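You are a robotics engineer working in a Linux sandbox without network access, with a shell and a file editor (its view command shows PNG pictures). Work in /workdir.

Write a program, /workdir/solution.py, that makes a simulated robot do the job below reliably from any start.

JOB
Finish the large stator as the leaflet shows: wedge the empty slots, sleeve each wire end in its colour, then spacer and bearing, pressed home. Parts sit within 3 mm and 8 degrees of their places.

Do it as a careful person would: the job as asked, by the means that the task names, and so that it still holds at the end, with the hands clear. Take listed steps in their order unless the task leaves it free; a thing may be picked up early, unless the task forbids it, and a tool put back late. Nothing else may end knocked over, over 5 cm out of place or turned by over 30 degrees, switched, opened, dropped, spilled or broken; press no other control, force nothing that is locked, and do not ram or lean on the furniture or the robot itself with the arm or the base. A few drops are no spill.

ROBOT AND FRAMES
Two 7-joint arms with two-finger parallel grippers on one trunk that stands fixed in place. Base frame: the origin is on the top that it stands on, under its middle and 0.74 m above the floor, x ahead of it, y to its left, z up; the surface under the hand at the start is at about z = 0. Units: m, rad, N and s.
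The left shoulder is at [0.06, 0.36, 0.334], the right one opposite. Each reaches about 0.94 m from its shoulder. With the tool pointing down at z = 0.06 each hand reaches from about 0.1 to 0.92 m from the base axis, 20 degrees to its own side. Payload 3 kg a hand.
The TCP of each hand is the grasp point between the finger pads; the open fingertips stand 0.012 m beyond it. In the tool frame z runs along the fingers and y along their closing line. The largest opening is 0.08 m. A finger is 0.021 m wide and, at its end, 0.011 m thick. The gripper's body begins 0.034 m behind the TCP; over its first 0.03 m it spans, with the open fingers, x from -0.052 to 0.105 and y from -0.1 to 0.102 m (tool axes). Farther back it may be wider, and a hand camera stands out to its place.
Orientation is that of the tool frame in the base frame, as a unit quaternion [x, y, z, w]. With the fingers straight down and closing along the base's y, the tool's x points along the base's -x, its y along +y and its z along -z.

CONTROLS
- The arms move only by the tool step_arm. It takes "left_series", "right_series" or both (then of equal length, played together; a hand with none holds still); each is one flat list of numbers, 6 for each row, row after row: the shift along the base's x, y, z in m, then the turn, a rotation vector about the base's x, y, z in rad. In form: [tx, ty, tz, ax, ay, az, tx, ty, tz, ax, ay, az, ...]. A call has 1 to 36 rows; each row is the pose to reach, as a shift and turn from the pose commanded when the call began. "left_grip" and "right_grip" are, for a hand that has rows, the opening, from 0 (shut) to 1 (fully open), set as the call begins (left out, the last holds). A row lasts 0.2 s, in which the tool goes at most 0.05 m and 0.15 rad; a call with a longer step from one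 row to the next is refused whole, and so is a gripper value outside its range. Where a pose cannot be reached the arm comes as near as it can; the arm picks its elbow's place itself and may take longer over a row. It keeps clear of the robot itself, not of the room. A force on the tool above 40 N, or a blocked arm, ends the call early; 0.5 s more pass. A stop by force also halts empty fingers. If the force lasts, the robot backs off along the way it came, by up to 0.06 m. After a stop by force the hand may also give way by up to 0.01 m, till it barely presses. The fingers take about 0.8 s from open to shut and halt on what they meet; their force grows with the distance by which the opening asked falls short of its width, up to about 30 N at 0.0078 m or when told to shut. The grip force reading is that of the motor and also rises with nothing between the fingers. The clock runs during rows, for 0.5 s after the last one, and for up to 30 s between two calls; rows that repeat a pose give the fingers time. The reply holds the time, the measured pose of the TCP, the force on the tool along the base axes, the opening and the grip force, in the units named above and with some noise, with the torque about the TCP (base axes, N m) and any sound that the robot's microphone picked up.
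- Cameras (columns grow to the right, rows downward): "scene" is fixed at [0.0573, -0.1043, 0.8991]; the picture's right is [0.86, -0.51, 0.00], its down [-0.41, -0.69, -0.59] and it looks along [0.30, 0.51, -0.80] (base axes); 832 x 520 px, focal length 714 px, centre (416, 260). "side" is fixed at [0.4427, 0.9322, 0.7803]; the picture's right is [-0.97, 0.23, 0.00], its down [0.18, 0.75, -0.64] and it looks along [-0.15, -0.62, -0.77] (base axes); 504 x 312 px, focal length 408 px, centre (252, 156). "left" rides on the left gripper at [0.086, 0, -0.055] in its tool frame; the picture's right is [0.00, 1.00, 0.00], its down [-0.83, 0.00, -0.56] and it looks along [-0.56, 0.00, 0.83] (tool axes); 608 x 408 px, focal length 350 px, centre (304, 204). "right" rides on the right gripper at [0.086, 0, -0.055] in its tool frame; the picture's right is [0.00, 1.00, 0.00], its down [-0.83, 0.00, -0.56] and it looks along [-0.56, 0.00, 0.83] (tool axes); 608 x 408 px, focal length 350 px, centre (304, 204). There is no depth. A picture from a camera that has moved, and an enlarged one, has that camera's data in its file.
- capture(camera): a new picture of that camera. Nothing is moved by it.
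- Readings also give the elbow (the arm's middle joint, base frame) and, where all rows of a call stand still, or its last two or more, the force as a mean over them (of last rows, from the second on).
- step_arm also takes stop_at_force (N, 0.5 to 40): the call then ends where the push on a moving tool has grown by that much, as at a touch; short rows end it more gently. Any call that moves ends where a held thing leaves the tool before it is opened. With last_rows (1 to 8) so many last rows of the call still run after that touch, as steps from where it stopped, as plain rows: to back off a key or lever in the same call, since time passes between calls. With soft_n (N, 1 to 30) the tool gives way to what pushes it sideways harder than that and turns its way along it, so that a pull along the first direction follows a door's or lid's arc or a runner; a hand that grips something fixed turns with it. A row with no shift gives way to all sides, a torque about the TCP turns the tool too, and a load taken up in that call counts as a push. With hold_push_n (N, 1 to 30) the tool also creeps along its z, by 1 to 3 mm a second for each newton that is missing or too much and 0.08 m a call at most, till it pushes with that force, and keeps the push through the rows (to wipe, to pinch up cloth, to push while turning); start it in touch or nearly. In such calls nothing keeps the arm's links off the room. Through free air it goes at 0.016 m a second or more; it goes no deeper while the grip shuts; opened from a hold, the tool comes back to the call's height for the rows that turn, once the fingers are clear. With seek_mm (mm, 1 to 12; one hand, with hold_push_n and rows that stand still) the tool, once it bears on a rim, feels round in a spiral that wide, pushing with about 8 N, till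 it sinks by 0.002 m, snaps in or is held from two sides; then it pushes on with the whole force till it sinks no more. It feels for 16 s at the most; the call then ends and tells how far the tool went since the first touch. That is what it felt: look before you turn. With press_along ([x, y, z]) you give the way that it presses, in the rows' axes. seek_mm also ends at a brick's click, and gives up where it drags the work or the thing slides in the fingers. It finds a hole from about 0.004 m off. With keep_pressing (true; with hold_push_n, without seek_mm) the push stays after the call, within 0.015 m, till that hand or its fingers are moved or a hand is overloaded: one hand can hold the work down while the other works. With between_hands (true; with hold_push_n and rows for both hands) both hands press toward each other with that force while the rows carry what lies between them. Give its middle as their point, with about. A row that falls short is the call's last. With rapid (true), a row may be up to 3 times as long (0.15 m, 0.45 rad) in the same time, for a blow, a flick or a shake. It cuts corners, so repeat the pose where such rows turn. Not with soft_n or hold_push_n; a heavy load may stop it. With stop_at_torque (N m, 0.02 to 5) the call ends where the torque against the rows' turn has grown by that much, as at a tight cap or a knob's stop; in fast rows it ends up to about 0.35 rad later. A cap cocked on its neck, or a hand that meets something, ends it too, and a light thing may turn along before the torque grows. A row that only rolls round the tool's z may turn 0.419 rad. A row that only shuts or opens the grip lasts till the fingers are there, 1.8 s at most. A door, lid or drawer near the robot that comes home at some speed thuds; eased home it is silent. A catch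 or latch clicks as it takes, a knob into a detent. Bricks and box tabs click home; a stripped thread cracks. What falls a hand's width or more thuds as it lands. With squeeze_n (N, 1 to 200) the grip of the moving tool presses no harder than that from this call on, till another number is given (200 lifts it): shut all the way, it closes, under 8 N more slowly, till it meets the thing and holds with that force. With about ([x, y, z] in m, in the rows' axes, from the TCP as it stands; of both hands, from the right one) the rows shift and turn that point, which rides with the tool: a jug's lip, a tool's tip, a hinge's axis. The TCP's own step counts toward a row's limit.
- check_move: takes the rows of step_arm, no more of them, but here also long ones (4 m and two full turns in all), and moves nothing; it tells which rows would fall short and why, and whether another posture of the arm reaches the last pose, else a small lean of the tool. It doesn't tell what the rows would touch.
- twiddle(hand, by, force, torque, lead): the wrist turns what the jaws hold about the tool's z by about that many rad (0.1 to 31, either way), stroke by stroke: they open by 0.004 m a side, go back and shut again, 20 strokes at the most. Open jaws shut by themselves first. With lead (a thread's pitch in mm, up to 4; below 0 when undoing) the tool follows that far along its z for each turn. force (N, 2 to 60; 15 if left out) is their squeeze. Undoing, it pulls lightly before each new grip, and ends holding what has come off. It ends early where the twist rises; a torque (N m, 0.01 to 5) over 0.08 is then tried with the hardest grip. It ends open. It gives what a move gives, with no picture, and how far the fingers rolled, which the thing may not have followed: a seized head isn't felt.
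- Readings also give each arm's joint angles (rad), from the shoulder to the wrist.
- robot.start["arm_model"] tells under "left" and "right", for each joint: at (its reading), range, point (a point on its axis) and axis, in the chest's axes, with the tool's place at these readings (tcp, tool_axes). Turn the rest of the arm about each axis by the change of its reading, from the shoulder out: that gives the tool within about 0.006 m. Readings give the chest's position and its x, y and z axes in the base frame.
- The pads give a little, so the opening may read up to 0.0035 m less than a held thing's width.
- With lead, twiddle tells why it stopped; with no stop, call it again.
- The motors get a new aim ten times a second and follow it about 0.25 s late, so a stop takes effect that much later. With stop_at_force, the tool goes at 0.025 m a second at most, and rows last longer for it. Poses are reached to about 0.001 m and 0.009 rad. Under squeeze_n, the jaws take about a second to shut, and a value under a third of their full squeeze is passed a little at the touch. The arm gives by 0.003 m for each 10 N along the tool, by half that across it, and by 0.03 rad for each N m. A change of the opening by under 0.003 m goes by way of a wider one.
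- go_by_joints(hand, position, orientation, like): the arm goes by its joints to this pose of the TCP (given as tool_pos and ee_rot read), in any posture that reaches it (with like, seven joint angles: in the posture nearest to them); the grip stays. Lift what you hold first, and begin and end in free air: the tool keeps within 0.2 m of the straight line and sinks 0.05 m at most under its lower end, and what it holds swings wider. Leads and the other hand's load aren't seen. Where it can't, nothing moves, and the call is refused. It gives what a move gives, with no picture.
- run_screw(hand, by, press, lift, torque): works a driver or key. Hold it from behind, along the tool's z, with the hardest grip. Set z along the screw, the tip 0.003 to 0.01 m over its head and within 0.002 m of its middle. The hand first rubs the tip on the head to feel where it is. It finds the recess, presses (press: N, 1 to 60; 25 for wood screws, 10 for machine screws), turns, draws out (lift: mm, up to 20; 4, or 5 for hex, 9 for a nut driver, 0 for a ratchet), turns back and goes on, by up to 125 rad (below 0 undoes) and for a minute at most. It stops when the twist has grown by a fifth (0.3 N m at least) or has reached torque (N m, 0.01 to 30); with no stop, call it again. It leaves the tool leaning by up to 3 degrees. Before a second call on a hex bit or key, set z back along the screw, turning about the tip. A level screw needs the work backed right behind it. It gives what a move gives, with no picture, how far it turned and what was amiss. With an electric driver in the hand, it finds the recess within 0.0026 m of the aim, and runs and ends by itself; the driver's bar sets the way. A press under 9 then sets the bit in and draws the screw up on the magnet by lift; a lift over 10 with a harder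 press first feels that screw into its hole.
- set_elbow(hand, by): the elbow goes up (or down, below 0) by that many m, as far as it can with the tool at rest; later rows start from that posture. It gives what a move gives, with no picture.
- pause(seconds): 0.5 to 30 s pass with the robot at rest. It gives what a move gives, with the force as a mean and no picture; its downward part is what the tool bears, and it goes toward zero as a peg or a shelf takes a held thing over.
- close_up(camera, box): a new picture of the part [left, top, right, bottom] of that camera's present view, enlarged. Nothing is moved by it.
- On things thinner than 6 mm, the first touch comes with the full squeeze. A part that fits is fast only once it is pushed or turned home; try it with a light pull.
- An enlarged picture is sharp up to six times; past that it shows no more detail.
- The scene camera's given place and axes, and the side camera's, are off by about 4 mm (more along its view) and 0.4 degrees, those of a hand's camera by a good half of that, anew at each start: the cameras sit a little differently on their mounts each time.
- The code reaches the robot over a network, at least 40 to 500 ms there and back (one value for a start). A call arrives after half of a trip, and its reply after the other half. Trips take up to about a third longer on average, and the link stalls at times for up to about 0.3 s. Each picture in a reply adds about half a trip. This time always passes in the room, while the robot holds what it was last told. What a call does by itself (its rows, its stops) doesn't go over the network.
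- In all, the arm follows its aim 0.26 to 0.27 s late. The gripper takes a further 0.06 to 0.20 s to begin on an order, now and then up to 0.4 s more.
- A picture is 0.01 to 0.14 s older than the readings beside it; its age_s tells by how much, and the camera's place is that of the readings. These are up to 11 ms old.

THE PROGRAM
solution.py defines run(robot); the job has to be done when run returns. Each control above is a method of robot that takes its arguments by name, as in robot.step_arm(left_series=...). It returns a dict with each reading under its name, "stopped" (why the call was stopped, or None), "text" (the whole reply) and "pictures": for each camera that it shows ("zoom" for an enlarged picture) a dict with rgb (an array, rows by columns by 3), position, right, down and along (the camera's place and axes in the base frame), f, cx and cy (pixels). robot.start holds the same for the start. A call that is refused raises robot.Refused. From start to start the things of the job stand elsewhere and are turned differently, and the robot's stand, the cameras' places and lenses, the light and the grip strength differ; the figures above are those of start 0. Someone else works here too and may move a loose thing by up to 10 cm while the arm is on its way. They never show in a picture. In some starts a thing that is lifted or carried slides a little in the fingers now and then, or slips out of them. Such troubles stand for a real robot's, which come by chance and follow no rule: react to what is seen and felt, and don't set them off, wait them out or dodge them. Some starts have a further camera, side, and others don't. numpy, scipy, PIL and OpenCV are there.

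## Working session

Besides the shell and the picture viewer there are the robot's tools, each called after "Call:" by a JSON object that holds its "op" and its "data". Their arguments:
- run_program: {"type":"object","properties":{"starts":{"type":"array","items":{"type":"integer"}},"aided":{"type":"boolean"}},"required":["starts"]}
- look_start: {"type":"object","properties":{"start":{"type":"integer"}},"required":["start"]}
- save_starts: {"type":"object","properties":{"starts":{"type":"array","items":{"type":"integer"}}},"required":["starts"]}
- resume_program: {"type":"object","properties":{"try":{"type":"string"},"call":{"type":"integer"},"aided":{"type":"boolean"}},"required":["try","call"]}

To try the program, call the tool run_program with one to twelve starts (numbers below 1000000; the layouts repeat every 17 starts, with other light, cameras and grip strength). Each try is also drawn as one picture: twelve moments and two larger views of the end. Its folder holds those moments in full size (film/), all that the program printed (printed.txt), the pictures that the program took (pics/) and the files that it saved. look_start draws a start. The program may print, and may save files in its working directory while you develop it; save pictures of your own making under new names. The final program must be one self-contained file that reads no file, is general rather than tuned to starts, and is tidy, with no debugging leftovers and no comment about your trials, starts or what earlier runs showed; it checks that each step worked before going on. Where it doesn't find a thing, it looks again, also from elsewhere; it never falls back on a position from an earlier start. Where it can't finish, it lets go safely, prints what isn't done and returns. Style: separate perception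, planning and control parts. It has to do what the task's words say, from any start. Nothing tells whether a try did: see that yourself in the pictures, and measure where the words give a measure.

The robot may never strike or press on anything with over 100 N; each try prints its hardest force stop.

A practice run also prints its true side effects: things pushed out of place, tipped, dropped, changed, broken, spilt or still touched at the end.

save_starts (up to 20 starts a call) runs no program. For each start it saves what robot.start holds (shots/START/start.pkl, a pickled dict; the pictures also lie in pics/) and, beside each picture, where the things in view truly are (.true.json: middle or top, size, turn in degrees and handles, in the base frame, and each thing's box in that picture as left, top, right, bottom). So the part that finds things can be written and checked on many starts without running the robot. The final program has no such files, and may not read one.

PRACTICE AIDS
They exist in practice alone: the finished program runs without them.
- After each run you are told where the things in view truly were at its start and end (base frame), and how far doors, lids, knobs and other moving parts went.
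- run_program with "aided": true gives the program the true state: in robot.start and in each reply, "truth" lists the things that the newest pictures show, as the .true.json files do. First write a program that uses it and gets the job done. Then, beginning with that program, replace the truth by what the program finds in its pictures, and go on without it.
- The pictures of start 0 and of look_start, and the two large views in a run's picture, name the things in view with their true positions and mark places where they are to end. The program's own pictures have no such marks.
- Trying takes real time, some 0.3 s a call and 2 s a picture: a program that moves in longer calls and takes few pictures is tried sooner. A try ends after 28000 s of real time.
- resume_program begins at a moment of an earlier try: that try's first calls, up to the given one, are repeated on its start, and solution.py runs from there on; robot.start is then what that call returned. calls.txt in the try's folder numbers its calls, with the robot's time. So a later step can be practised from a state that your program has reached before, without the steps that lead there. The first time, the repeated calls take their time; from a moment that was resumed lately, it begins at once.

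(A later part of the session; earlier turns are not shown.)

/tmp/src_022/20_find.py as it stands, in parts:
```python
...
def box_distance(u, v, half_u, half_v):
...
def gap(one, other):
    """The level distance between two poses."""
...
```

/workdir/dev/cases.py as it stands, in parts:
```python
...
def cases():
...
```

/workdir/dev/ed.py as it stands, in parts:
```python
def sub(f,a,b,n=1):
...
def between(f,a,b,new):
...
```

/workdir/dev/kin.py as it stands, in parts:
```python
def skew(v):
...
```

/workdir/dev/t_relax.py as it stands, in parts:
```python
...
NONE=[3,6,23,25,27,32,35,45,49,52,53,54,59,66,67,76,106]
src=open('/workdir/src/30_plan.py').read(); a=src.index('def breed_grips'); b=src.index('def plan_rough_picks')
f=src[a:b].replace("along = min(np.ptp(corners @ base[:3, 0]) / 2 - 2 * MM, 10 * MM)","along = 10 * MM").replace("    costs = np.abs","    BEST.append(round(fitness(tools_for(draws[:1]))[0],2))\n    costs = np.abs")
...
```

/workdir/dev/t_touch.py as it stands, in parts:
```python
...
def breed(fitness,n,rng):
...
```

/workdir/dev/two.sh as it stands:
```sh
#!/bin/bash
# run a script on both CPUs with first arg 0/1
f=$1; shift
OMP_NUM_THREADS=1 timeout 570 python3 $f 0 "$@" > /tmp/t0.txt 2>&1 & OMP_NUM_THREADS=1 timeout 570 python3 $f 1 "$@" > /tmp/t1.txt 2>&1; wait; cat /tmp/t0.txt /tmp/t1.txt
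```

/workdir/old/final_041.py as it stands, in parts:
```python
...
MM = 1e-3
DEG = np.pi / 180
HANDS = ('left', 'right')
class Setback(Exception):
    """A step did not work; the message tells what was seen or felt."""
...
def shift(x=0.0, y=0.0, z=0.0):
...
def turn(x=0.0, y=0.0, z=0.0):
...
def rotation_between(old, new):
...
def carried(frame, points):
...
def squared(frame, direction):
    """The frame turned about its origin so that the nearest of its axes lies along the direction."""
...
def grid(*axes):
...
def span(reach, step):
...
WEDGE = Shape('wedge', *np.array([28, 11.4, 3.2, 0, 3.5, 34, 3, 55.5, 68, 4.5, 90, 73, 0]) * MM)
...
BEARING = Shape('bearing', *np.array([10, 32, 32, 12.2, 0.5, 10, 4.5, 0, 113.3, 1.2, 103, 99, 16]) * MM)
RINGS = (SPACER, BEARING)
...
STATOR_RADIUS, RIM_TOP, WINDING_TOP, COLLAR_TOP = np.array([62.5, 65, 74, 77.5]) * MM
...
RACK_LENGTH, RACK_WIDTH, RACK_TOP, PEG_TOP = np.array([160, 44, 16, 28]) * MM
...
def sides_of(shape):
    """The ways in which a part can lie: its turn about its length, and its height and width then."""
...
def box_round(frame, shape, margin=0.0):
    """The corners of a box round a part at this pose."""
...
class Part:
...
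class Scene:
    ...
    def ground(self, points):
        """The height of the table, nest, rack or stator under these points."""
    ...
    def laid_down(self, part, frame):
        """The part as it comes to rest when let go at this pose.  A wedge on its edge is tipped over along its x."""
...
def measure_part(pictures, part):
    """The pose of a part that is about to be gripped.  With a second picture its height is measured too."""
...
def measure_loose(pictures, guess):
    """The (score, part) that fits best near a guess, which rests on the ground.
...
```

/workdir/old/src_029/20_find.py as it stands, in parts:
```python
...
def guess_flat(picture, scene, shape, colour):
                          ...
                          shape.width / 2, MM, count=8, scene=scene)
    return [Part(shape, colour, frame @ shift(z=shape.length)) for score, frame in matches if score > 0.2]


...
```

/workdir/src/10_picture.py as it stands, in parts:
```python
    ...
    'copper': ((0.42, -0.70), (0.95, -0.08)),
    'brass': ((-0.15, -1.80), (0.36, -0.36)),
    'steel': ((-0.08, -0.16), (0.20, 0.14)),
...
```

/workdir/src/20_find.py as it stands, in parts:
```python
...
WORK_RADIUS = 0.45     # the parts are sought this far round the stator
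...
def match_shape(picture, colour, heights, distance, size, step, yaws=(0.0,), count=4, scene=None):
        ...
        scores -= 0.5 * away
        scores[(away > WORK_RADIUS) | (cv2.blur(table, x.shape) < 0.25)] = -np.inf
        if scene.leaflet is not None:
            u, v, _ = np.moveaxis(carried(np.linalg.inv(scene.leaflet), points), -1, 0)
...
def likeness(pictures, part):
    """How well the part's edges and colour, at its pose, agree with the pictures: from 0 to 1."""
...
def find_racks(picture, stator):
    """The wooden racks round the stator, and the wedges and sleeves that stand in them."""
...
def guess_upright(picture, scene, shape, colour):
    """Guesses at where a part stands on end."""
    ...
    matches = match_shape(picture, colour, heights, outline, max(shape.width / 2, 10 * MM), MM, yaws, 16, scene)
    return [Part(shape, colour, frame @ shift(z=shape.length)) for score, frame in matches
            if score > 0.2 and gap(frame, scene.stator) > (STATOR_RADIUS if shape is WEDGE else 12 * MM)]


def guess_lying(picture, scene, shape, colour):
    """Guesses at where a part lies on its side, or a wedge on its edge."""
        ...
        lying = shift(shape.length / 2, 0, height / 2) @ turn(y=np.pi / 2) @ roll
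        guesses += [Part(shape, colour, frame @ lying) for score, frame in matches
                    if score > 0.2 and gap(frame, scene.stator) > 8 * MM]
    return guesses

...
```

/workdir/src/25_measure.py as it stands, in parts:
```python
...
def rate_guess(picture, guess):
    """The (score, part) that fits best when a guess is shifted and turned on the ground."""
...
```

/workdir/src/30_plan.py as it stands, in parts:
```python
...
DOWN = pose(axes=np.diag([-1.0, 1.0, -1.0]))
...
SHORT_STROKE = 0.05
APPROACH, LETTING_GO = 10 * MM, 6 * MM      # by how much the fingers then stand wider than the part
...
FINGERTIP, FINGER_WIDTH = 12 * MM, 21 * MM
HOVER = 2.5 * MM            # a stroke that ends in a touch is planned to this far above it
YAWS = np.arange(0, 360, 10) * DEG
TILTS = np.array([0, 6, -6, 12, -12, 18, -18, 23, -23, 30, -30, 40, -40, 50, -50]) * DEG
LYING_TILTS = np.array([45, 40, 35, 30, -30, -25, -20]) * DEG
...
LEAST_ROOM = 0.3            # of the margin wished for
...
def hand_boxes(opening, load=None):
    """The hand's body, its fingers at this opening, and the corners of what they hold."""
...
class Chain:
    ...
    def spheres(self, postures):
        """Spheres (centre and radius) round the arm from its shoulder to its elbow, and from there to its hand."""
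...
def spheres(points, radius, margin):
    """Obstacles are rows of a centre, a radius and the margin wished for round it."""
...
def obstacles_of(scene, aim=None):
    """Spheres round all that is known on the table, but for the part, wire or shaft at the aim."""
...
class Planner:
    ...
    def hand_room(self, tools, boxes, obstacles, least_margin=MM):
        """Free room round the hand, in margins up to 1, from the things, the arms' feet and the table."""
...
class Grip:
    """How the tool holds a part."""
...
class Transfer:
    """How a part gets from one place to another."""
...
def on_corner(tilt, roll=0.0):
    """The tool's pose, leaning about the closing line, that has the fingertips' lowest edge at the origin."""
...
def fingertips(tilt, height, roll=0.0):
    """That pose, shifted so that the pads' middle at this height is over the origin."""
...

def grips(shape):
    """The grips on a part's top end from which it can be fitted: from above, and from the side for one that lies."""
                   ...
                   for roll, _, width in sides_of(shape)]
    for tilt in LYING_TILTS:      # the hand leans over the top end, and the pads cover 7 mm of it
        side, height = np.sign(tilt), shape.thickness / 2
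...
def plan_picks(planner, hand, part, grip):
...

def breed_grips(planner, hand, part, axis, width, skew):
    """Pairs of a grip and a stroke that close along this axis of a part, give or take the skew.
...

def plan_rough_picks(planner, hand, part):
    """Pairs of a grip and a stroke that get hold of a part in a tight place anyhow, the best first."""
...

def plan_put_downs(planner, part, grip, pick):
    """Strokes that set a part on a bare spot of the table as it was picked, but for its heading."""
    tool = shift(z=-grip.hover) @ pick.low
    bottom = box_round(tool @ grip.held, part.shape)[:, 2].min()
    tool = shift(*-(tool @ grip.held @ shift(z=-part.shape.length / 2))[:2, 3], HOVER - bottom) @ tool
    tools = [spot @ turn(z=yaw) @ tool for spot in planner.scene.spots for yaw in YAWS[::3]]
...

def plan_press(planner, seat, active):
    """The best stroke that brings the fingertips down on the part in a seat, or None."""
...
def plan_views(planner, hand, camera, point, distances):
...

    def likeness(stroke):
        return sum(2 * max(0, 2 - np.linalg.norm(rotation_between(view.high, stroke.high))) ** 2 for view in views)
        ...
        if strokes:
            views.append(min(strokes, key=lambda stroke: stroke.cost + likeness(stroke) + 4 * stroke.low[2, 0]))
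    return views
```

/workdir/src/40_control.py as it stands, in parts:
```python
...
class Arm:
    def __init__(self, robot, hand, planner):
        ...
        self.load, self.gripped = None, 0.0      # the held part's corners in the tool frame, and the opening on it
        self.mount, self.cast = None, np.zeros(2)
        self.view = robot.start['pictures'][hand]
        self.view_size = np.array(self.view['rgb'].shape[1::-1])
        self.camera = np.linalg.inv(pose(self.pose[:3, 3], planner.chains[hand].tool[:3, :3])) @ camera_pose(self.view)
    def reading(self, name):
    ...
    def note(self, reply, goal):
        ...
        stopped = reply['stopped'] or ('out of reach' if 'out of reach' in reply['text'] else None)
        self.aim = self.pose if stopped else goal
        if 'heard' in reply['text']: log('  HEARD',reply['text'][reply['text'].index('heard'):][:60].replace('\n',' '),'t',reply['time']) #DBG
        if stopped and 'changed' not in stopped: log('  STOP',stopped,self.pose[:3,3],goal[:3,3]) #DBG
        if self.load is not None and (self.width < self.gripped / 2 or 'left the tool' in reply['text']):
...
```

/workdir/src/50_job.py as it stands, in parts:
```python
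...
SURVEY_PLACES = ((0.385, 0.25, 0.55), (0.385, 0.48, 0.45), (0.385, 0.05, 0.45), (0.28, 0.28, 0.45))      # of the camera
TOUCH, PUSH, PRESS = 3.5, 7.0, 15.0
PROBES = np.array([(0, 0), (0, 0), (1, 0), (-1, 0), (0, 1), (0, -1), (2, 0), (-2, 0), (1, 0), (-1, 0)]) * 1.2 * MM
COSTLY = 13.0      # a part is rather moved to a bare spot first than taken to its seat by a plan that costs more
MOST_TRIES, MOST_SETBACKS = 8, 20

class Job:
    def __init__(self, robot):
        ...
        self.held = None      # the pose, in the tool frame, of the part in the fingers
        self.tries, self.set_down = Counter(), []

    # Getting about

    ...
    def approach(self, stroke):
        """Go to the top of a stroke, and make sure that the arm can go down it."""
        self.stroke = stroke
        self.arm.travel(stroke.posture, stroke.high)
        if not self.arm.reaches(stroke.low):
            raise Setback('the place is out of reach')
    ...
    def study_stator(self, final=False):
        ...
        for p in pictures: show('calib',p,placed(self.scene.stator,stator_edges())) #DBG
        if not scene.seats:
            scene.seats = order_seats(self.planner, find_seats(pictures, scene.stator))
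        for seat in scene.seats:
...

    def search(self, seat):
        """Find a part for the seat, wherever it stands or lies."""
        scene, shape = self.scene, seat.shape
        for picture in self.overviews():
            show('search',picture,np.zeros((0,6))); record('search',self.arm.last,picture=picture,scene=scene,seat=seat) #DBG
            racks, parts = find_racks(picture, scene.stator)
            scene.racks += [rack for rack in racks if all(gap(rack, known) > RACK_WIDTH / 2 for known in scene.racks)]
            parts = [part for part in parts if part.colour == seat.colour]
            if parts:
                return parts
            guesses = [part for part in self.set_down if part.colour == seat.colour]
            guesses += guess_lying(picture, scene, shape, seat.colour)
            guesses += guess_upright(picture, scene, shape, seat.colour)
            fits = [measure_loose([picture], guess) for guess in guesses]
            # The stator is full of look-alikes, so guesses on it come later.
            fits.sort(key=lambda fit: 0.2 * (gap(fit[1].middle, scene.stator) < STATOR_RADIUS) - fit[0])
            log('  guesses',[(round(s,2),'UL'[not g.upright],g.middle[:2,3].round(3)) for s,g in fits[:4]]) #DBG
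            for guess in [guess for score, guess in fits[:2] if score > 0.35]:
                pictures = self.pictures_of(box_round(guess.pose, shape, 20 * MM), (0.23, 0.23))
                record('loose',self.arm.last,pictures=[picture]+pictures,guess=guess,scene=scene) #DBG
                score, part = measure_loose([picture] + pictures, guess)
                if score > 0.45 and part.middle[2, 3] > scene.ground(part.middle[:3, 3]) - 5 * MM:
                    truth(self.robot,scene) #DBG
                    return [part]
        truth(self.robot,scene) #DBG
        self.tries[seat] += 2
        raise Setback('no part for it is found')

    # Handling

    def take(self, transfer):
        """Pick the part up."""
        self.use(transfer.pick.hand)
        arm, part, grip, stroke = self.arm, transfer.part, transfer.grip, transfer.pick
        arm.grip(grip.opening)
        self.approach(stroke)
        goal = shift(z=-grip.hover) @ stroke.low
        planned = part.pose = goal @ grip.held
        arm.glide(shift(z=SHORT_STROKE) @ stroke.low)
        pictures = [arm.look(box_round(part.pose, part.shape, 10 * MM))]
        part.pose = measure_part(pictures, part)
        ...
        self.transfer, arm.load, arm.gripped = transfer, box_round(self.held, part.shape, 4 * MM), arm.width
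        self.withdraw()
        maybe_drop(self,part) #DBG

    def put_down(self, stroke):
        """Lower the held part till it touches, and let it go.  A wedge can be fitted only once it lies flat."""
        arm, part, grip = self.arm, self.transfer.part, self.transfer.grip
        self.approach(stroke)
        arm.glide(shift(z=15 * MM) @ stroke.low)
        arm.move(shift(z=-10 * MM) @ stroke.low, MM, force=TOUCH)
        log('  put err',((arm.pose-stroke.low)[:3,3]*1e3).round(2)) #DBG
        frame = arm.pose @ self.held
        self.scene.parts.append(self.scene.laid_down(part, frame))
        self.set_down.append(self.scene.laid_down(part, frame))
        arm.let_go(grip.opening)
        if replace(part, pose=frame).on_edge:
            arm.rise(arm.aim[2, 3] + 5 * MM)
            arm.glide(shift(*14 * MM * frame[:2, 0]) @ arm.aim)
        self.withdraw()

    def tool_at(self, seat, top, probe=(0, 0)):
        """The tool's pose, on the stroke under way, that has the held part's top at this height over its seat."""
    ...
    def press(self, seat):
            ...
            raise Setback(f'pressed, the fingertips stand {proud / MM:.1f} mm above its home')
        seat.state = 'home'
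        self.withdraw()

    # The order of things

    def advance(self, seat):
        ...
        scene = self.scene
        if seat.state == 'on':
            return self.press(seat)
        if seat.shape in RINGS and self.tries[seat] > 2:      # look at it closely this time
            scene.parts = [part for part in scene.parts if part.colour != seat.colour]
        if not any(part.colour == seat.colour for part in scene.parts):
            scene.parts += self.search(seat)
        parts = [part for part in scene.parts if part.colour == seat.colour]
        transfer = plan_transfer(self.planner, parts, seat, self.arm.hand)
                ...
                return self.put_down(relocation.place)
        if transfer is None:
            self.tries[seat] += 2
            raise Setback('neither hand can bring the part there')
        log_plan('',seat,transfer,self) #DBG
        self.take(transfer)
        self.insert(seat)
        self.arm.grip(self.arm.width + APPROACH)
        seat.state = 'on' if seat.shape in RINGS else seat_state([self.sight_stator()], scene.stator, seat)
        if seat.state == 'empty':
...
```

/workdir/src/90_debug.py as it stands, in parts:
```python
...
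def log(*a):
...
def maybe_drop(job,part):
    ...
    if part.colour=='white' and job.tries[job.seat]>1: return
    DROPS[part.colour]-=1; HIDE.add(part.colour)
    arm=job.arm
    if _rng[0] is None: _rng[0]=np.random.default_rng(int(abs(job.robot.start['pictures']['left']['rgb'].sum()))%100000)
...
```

```bash
cd /workdir && cat > /tmp/e5.py <<'E'
exec(open('/workdir/dev/ed.py').read())
sub('10_picture.py',"'brass': ((-0.15, -1.80), (0.36, -0.36))","'brass': ((-0.15, -1.80), (0.40, -0.36))")
# ---- planning
between('30_plan.py','def breed_grips(planner','def plan_rough_picks','''def breed(planner, fitness, size):
    """Sets of that many numbers from -1 to 1, drawn by chance and bred till they leave room, and their fitness."""
    random = np.random.default_rng(len(planner.failed))
    draws = random.uniform(-1, 1, (1200, size))
    for _ in range(6):
        scores = fitness(draws)
        order = np.argsort(-scores, kind='stable')[:200]
        fit, scores = (array[order[scores[order] > LEAST_ROOM]] for array in (draws, scores))
        changes = random.normal(size=(640, size)) * random.uniform(0.01, 0.15, (640, 1))
        draws = np.vstack([draws[order], np.clip(np.repeat(draws[order[:80]], 8, 0) + changes, -1, 1)])
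    return fit, scores


def obstacles_with(scene, part, hover):
    """The obstacles for fingertips that go down beside a part, planned to this far above their goal."""
    shape, obstacles = part.shape, obstacles_of(scene, part.middle)
    if shape in RINGS:
        return obstacles
    radius, aside = shape.thickness / 2, (shape.width - shape.thickness) / 2
    body = grid([0.0], [-aside, aside], span(shape.length / 2 - radius, 2 * MM))
    return np.vstack([obstacles, spheres(carried(shift(z=hover) @ part.middle, body), radius, 5 * MM)])


def breed_grips(planner, hand, part, axis, width, skew):
    """Pairs of a grip and a stroke that close along this axis of a part, give or take the skew.

    The yaw, tilt and roll of the tool, and where it grips, are bred for free room.
    """
    shape = part.shape
    corners, opening = box_round(part.pose, shape), width + APPROACH * (1 if skew < 15 * DEG or shape in RINGS else 2)
    bottom = max(corners[:, 2].min(), planner.scene.ground(part.middle[:3, 3]) - 2 * MM)
    spare = max(corners[:, 2].max() - bottom - WEDGE.thickness, 0)
    hover = HOVER * (spare < 5 * MM)
    base = shift(*part.middle[:2, 3], bottom + max(hover, 0.6 * MM)) @ turn(z=np.arctan2(-axis[0], axis[1]))
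    along = min(np.ptp(corners @ base[:3, 0]) / 2 - 2 * MM, 10 * MM)
    limits = np.array([skew, 58 * DEG, min(spare / 0.05, 10 * DEG), along, 0 if hover else spare - 3 * MM, 1])
    weights = [shape not in RINGS, 1.5, 1, 1, 0.5, 0] * (limits > 0.5 * MM)
    obstacles = obstacles_with(planner.scene, part, hover)

    def tools_for(draws):
        return np.array([base @ shift(along, 0, abs(lift) + abs(roll) * (opening / 2 + 11 * MM))
                         @ turn(z=yaw + np.pi * (half > 0)) @ fingertips(tilt, 3 * MM, roll)
                         for yaw, tilt, roll, along, lift, half in draws * limits])

    def fitness(draws):
        """The free room, or less where the pads don't reach well over the part's axis."""
        tools = tools_for(draws)
        spine = carried(shift(z=hover) @ part.middle, grid([0.0], [0.0], span(shape.length / 2 - MM, MM)))
        x, _, z = np.moveaxis((spine - tools[:, None, :3, 3]) @ tools[:, :3, :3], -1, 0)
        bite = np.minimum(FINGER_WIDTH / 2 - np.abs(x), FINGERTIP - z).max(1) / min(0.3 * shape.thickness, 2 * MM)
        grasp = np.where((bite > 1) & bool(hover), 1, bite * LEAST_ROOM)
        return np.minimum(planner.hand_room(tools, hand_boxes(opening), obstacles), np.minimum(grasp, 0.7))

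    fit, scores = breed(planner, fitness, len(limits))
    costs = np.abs(fit) @ weights + 6 * (0.7 - scores) + (width == shape.length)
    tools = tools_for(fit)
    held = [np.linalg.inv(shift(z=-hover) @ tool) @ part.pose for tool in tools]
    return [(Grip(held[stroke.index], width, opening, hover, costs[stroke.index]), stroke)
            for stroke in planner.strokes(hand, tools, opening, part.middle)]


''')
sub('30_plan.py','''def plan_put_downs(planner, part, grip, pick):
    """Strokes that set a part on a bare spot of the table as it was picked, but for its heading."""
''','''def plan_put_downs(planner, part, grip, pick, height=HOVER):
    """Strokes that bring a part this near to a bare spot of the table, as it was picked but for its heading."""
''')
sub('30_plan.py','HOVER - bottom) @ tool','height - bottom) @ tool')
sub('30_plan.py','''def plan_press(planner''','''def plan_shove(planner, part, active):
    """The best way to set the shut fingertips down beside a part and push it into the open, or None.

    The heading of the push, the yaw and tilt of the tool, and where it comes down, are bred for free room.
    """
    scene, boxes, middle = planner.scene, hand_boxes(0), part.middle[:3, 3]
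    others, everything = obstacles_of(scene, part.middle), obstacles_with(scene, part, HOVER)
    base = shift(*middle[:2], scene.ground(middle) + HOVER)

    def tools_for(draws, share):
        """The tool's poses this far along the push.  At two thirds it is where the part was."""
        return np.array([base @ turn(z=heading) @ shift((share - 2 / 3) * SHOVE, aside) @ turn(z=yaw) @ on_corner(tilt)
                         for heading, yaw, tilt, aside in draws * [np.pi, np.pi, 45 * DEG, 12 * MM]])

    def fitness(draws):
        """The free room, with more for an open end, or less where the fingers would miss the part or ride over it."""
        tools, last = tools_for(draws, 2 / 3), tools_for(draws, 1)
        heading = (last - tools)[:, :3, 3] / (SHOVE / 3)
        x, y, z = np.einsum('ni,nij->jn', middle + [0, 0, HOVER] - tools[:, :3, 3], tools[:, :3, :3])
        bite = np.minimum(FINGER_WIDTH / 2 - box_distance(x, y, 0, 0), FINGERTIP - z) / (0.3 * part.shape.thickness)
        lean = np.einsum('ni,ni->n', heading, tools[:, :3, 2])
        way = middle + np.linspace(0.4, 1.2, 5)[:, None, None] * SHOVE * heading
        free = np.array([(cdist(points, others[:, :3]) - others[:, 3]).min(1) for points in way])
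        room = np.min([planner.hand_room(tools_for(draws, 0), boxes, everything), planner.hand_room(tools, boxes, others),
                       planner.hand_room(last, boxes, others), bite * LEAST_ROOM, free.min(0) / (5 * MM),
                       LEAST_ROOM + 5 * np.minimum(0.1 - lean, lean + 0.6)], 0)
        return np.minimum(room, 0.7) + (room > LEAST_ROOM) * np.minimum(free[-1] / 0.04, 1)

    fit, scores = breed(planner, fitness, 4)
    for hand in sorted(HANDS, key=lambda hand: hand != active):
        strokes = planner.strokes(hand, tools_for(fit, 0), 0, part.middle)
        if strokes:
            down = min(strokes, key=lambda stroke: stroke.cost - 6 * scores[stroke.index])
            grip = Grip(np.linalg.inv(shift(z=-HOVER) @ down.low) @ part.pose, 0, 0, HOVER, 0)
            return Transfer(part, grip, down, replace(down, low=tools_for(fit, 1)[down.index]), down.cost)
    return None


def plan_turnover(planner, part, active):
    """The best way to lift a ring and tip it so far, just over a bare spot, that it falls on its other face; or None."""
    for hand in sorted(HANDS, key=lambda hand: hand != active):
        for tilt in np.array([-58, -50]) * DEG:
            grip = top_grip(part.shape, tilt)
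            for pick in plan_picks(planner, hand, part, grip)[:1]:
                tipped = replace(pick, low=pick.low @ turn(y=TOPPLE))
                for height in np.array([10, 18, 26]) * MM:
                    for put in plan_put_downs(planner, part, grip, tipped, height)[:1]:
                        return Transfer(part, grip, pick, put, pick.cost + put.cost)
    return None


def plan_press(planner''')
between('30_plan.py','def grips(shape):','    for tilt in LYING_TILTS','''def top_grip(shape, tilt, side=0):
    """The grip from above on a part's top end, across its width or, on its other side, its thickness."""
    roll, _, width = sides_of(shape)[side]
    tool = shift(z=shape.hold - FINGERTIP + on_corner(tilt)[2, 3]) @ turn(y=tilt) @ DOWN
    return Grip(np.linalg.inv(roll @ tool), width, width + APPROACH, 0.0, 3 * abs(tilt))


def grips(shape):
    """The grips on a part's top end from which it can be fitted: from above, and from the side for one that lies."""
    result = [top_grip(shape, tilt, side) for tilt in TILTS for side in range(len(sides_of(shape)))]
''')
sub('30_plan.py','''YAWS = np.arange(0, 360, 10) * DEG
''','''SHOVE = 45 * MM             # the length of a push
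TOPPLE = 118 * DEG          # a ring tipped this far falls on its other face
YAWS = np.arange(0, 360, 10) * DEG
''')
sub('30_plan.py','''    def likeness(stroke):''','''    def sameness(stroke):''')
sub('30_plan.py','stroke.cost + likeness(stroke)','stroke.cost + sameness(stroke)')
# ---- control
sub('40_control.py','''        self.mount, self.cast = None, np.zeros(2)
''','''        self.mount, self.cast = None, np.zeros(2)
        self.heard_snap = False
''')
sub('40_control.py','''        self.aim = self.pose if stopped else goal
''','''        self.aim = self.pose if stopped else goal
        self.heard_snap |= 'snap' in reply['text']
''')
# ---- job
sub('50_job.py','''        self.tries, self.set_down = Counter(), []
''','''        self.tries, self.set_down = Counter(), []
        self.first_pictures = self.last_pictures = None      # of the stator from all sides
''')
sub('50_job.py','''        self.stroke = stroke
        self.arm.travel(stroke.posture, stroke.high)
''','''        self.withdraw()
        self.stroke = stroke
        self.arm.travel(stroke.posture, stroke.high)
''')
sub('50_job.py','''        if not scene.seats:
            scene.seats''','''        self.first_pictures, self.last_pictures = self.first_pictures or pictures, pictures
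        if not scene.seats:
            scene.seats''')
between('50_job.py','    def search(self, seat):','    def put_down','''    def search(self, seat):
        """Find a part for the seat, wherever it stands or lies.  A doubtful sight of it on the stator comes last."""
        scene, shape = self.scene, seat.shape
        sureness, on_stator = measure_loose(self.last_pictures, scene, seat, scene.stator[:3, 3] + [0, 0, 90 * MM],
                                            np.array([64, 64, 26]) * MM, self.first_pictures)
        record('top',self.arm.last,pictures=self.last_pictures,before=self.first_pictures,scene=scene,seat=seat) #DBG
        if sureness > SURE:
            truth(self.robot,scene) #DBG
            return [on_stator]
        for picture in self.overviews():
            show('search',picture,np.zeros((0,6))); record('search',self.arm.last,picture=picture,scene=scene,seat=seat) #DBG
            racks, parts = find_racks(picture, scene.stator)
            scene.racks += [rack for rack in racks if all(gap(rack, known) > RACK_WIDTH / 2 for known in scene.racks)]
            parts = [part for part in parts if part.colour == seat.colour]
            if parts:
                return parts
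            guesses = [part for part in self.set_down if part.colour == seat.colour]
            guesses += guess_lying(picture, scene, shape, seat.colour)
            guesses += guess_upright(picture, scene, shape, seat.colour)
            fits = sorted((rate_guess(picture, guess) for guess in guesses), key=lambda fit: -fit[0])
            log('  guesses',[(round(s,2),'UL'[not g.upright],g.middle[:2,3].round(3)) for s,g in fits[:4]]) #DBG
            for guess in [guess for score, guess in fits[:2] if score > DOUBTFUL]:
                pictures = [picture] + self.pictures_of(box_round(guess.pose, shape, 20 * MM), (0.23, 0.23))
                record('loose',self.arm.last,pictures=pictures,guess=guess,scene=scene) #DBG
                score, part = measure_loose(pictures, scene, seat, guess.middle[:3, 3], np.array([12, 12, 16]) * MM)
                if score > SURE and part.middle[2, 3] > scene.ground(part.middle[:3, 3]) - 5 * MM:
                    truth(self.robot,scene) #DBG
                    return [part]
        truth(self.robot,scene) #DBG
        self.tries[seat] += 1
        if sureness > DOUBTFUL:
            return [on_stator]
        raise Setback('no part for it is found')

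    # Handling

    def reach_for(self, transfer):
        """Bring the fingertips down beside the part, steered by a look at it.  Returns that picture."""
        self.use(transfer.pick.hand)
        arm, part, grip, stroke = self.arm, transfer.part, transfer.grip, transfer.pick
        arm.grip(grip.opening)
        self.approach(stroke)
        goal = shift(z=-grip.hover) @ stroke.low
        planned = part.pose = goal @ grip.held
        arm.glide(shift(z=SHORT_STROKE) @ stroke.low)
        picture = arm.look(box_round(part.pose, part.shape, 10 * MM))
        part.pose = measure_part([picture], part)
        goal = pose(part.pose[:3, 3]) @ turn(z=rotation_between(planned, part.pose)[2]) @ pose(-planned[:3, 3]) @ goal
        arm.glide(shift(z=(12 if grip.hover else 22) * MM) @ goal)
        step, force = (0.7 * MM, TOUCH) if grip.hover else (3 * MM, 5.0)
        arm.move(shift(z=-2 * grip.hover) @ goal, step, rest=2, force=force)
        log('  pick err',((arm.pose-goal)[:3,3]*1e3).round(2),bool(arm.reply['stopped']),arm.reading('contact_force')) #DBG
        if arm.pose[2, 3] > goal[2, 3] + 3 * MM + grip.hover:
            raise Setback('the fingers met something')
        return picture

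    def take(self, transfer):
        """Grip the part, and note how it sits in the fingers."""
        picture = self.reach_for(transfer)
        arm, part, grip = self.arm, transfer.part, transfer.grip
        part.pose = measure_part([picture, arm.look(box_round(part.pose, part.shape, 6 * MM))], part)
        arm.grip(0)
        log('  width',arm.width,arm.reading('contact_force')) #DBG
        if not max(grip.width - 3.5 * MM, 0.8 * MM) < arm.width < grip.opening - 6 * MM:
            arm.grip(grip.opening)
            raise Setback('the grip missed')
        seen = np.linalg.inv(arm.pose) @ part.middle
        seen[1, 3] = 0      # the pads centre the part and square it
        self.held = squared(seen, np.array([0, 1, 0])) @ shift(z=part.shape.length / 2)
        log('  held0',((self.held-grip.held)[:3,3]*1e3).round(2),(rotation_between(grip.held,self.held)/DEG).round(1)) #DBG
        self.scene.parts = [other for other in self.scene.parts if other is not part]
        self.transfer, arm.load, arm.gripped = transfer, box_round(self.held, part.shape, 4 * MM), arm.width
        maybe_drop(self,part) #DBG

    def shove(self, transfer):
        """Push a part out of a corner where no grip fits.  It has to be looked for afterwards."""
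        self.reach_for(transfer)
        self.arm.move(shift(z=MM) @ self.arm.aim)
        self.arm.glide(shift(*(transfer.place.low - transfer.pick.low)[:3, 3]) @ self.arm.aim)
        self.withdraw()
        self.scene.parts.remove(transfer.part)

''')
sub('50_job.py','''        seat.state = 'home'
        self.withdraw()

''','''        self.withdraw()

    def turn_over(self, seat):
        """Take a bearing that has not snapped in off the shaft, and lay it on its other face."""
        part = Part(seat.shape, seat.colour, seat.pose(self.scene.stator, seat.shape.home))
        transfer = plan_turnover(self.planner, part, self.arm.hand) if self.tries[seat] + 3 <= MOST_TRIES else None
        if transfer is None:
            raise Setback('it does not snap in')
        log_plan('TURN OVER',seat,transfer,self) #DBG
        self.take(transfer)
        fast = self.arm.move(shift(z=8 * MM) @ self.arm.aim, MM, force=PULL)
        log('  pull',bool(fast),self.arm.reading('contact_force'),self.arm.pose[2,3]-transfer.pick.low[2,3]) #DBG
        seat.state = 'home' if fast else 'empty'
        if not fast:
            self.approach(transfer.place)
            self.arm.glide(transfer.place.low)
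        self.arm.let_go(transfer.grip.opening)
        self.withdraw()

''')
sub('50_job.py','''        if seat.state == 'on':
            return self.press(seat)
''','''        if seat.state == 'on':
            self.press(seat)
            if seat.shape is BEARING and not any(arm.heard_snap for arm in self.arms.values()):
                return self.turn_over(seat)
            seat.state = 'home'
            return
''')
sub('50_job.py','''        if transfer is None:
            self.tries[seat] += 2
            raise Setback('neither hand can bring the part there')
''','''        if transfer is None:
            push = plan_shove(self.planner, parts[0], self.arm.hand)
            if push is not None:
                log_plan('SHOVE',seat,push,self); log('  way',(push.place.low-push.pick.low)[:3,3]) #DBG
                return self.shove(push)
            self.tries[seat] += 1
            raise Setback('neither hand can bring the part there')
''')
sub('50_job.py','''TOUCH, PUSH, PRESS = 3.5, 7.0, 15.0
''','''TOUCH, PULL, PUSH, PRESS = 3.5, 5.0, 7.0, 15.0
SURE, DOUBTFUL = 0.45, 0.33      # scores of a fallen part
''')
sub('50_job.py','MOST_TRIES, MOST_SETBACKS = 8, 20','MOST_TRIES, MOST_SETBACKS = 10, 24')
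# the overview's guesses keep off the stator
sub('20_find.py','''        scores[(away > WORK_RADIUS) | (cv2.blur(table, x.shape) < 0.25)] = -np.inf
''','''        scores[(away < STATOR_RADIUS) | (away > WORK_RADIUS) | (cv2.blur(table, x.shape) < 0.25)] = -np.inf
''')
sub('20_find.py','''    return [Part(shape, colour, frame @ shift(z=shape.length)) for score, frame in matches
            if score > 0.2 and gap(frame, scene.stator) > (STATOR_RADIUS if shape is WEDGE else 12 * MM)]
''','''    return [Part(shape, colour, frame @ shift(z=shape.length)) for score, frame in matches if score > 0.2]
''')
sub('20_find.py','''        guesses += [Part(shape, colour, frame @ lying) for score, frame in matches
                    if score > 0.2 and gap(frame, scene.stator) > 8 * MM]
''','''        guesses += [Part(shape, colour, frame @ lying) for score, frame in matches if score > 0.2]
''')
sub('90_debug.py','''    DROPS[part.colour]-=1; HIDE.add(part.colour)
''','''    DROPS[part.colour]-=1; HIDE.add(part.colour); job.withdraw()
''')
E
python3 /tmp/e5.py && cat > dev/t_shove.py <<'E'
exec(open('/workdir/dev/cases.py').read())
NONE=[3,6,23,25,27,32,35,45,49,52,53,54,59,66,67,76,106]
k=int(sys.argv[1])
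for n,(d,pl,sc,part,seat) in enumerate(cases()):
    if n not in NONE[k::2]: continue
    t0=time.time(); p=plan_shove(pl,part,'left')
    if p is None: print(n,d,None,'%.0fs'%(time.time()-t0),flush=True); continue
    way=(p.place.low-p.pick.low)[:3,3]; t1=time.time()-t0
    part.pose=shift(*way*.9)@part.pose; part.pose=sc.laid_down(part,part.pose).pose; part.leaning=False
    print(n,d,p.pick.hand,'way',(way*1e3).round(),'tilt',round(np.arcsin(p.pick.low[2,0])/DEG),'%.0fs'%t1,'then',bool(plan_rough_picks(pl,'left',part)),flush=True)
E
dev/two.sh dev/t_shove.py | sort -n
```

```text
3 s0 black rel[180, -4, 3] r180 leaf3 tilt90 dir91 None 20s
6 s0 white rel[179, 39, 14] r183 leaf3 tilt134 dir173 None 19s
23 s14 black rel[47, -100, 3] r110 leaf51 tilt90 dir152 None 18s
25 s14 white rel[-72, -15, 2] r73 leaf163 tilt90 dir13 None 16s
27 s14 white rel[31, 91, 2] r96 leaf52 tilt90 dir56 None 17s
32 s2 black rel[50, -107, 3] r118 leaf114 tilt90 dir31 None 15s
35 s2 white rel[0, 20, 79] r20 leaf154 tilt0 dir12 left way [-27.  36.   0.] tilt -1 16s then True
45 s4 white rel[-3, 14, 71] r14 leaf177 tilt90 dir42 None 15s
49 s7 red rel[-46, 130, 3] r138 leaf153 tilt90 dir99 None 14s
52 s7 white rel[84, -47, 2] r96 leaf32 tilt90 dir26 None 18s
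53 s7 white rel[100, 84, 2] r131 leaf10 tilt90 dir82 None 17s
54 s7 white rel[54, 90, 2] r105 leaf55 tilt90 dir127 None 16s
59 s1 black rel[60, -117, 3] r132 leaf80 tilt90 dir74 None 16s
66 s13 yellow rel[13, -108, 3] r109 leaf124 tilt90 dir45 None 15s
67 s13 blue rel[32, -62, 9] r70 leaf108 tilt90 dir88 None 16s
76 s16 black rel[63, -50, 3] r80 leaf23 tilt90 dir96 None 19s
106 s8 white rel[-27, 59, 8] r65 leaf204 tilt90 dir10 None 14s
```

```bash
cd /workdir; cmp solution.py old/final_041.py && echo same; ls; ls src dev old | head -120
```

```text
same
__pycache__
dev
old
pics
runs
shots
solution.py
src
start0
dev:
b.sh
base.py
cache0.pkl
cache1.pkl
cases.py
col.py
col2.py
ed.py
exp_common.py
fallen.py
final.sh
fp0a.txt
fp0b.txt
fp1a.txt
fp1b.txt
geofit.py
geofit2.py
kin.py
layouts.py
lf.sh
lg.sh
lib.py
mont.py
ov.py
probe.py
rough.py
stitch.py
sv.py
t1.py
t_cache.py
t_dbg.py
t_dbg2.py
t_find.py
t_find2.py
t_fplan.py
t_gap.py
t_gap2.py
t_guess.py
t_held.py
t_loose.py
t_mat.py
t_plan.py
t_probe.py
t_rack.py
t_relax.py
t_rough.py
t_route.py
t_seat.py
t_shove.py
t_survey.py
t_touch.py
two.sh
vis0.py
x_foot.py

old:
final_041.py
solution_029.py
src_022
src_026
src_029
src_033
src_035
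src_039
src_043

src:
00_head.py
10_picture.py
20_find.py
25_measure.py
30_plan.py
40_control.py
50_job.py
90_debug.py
```

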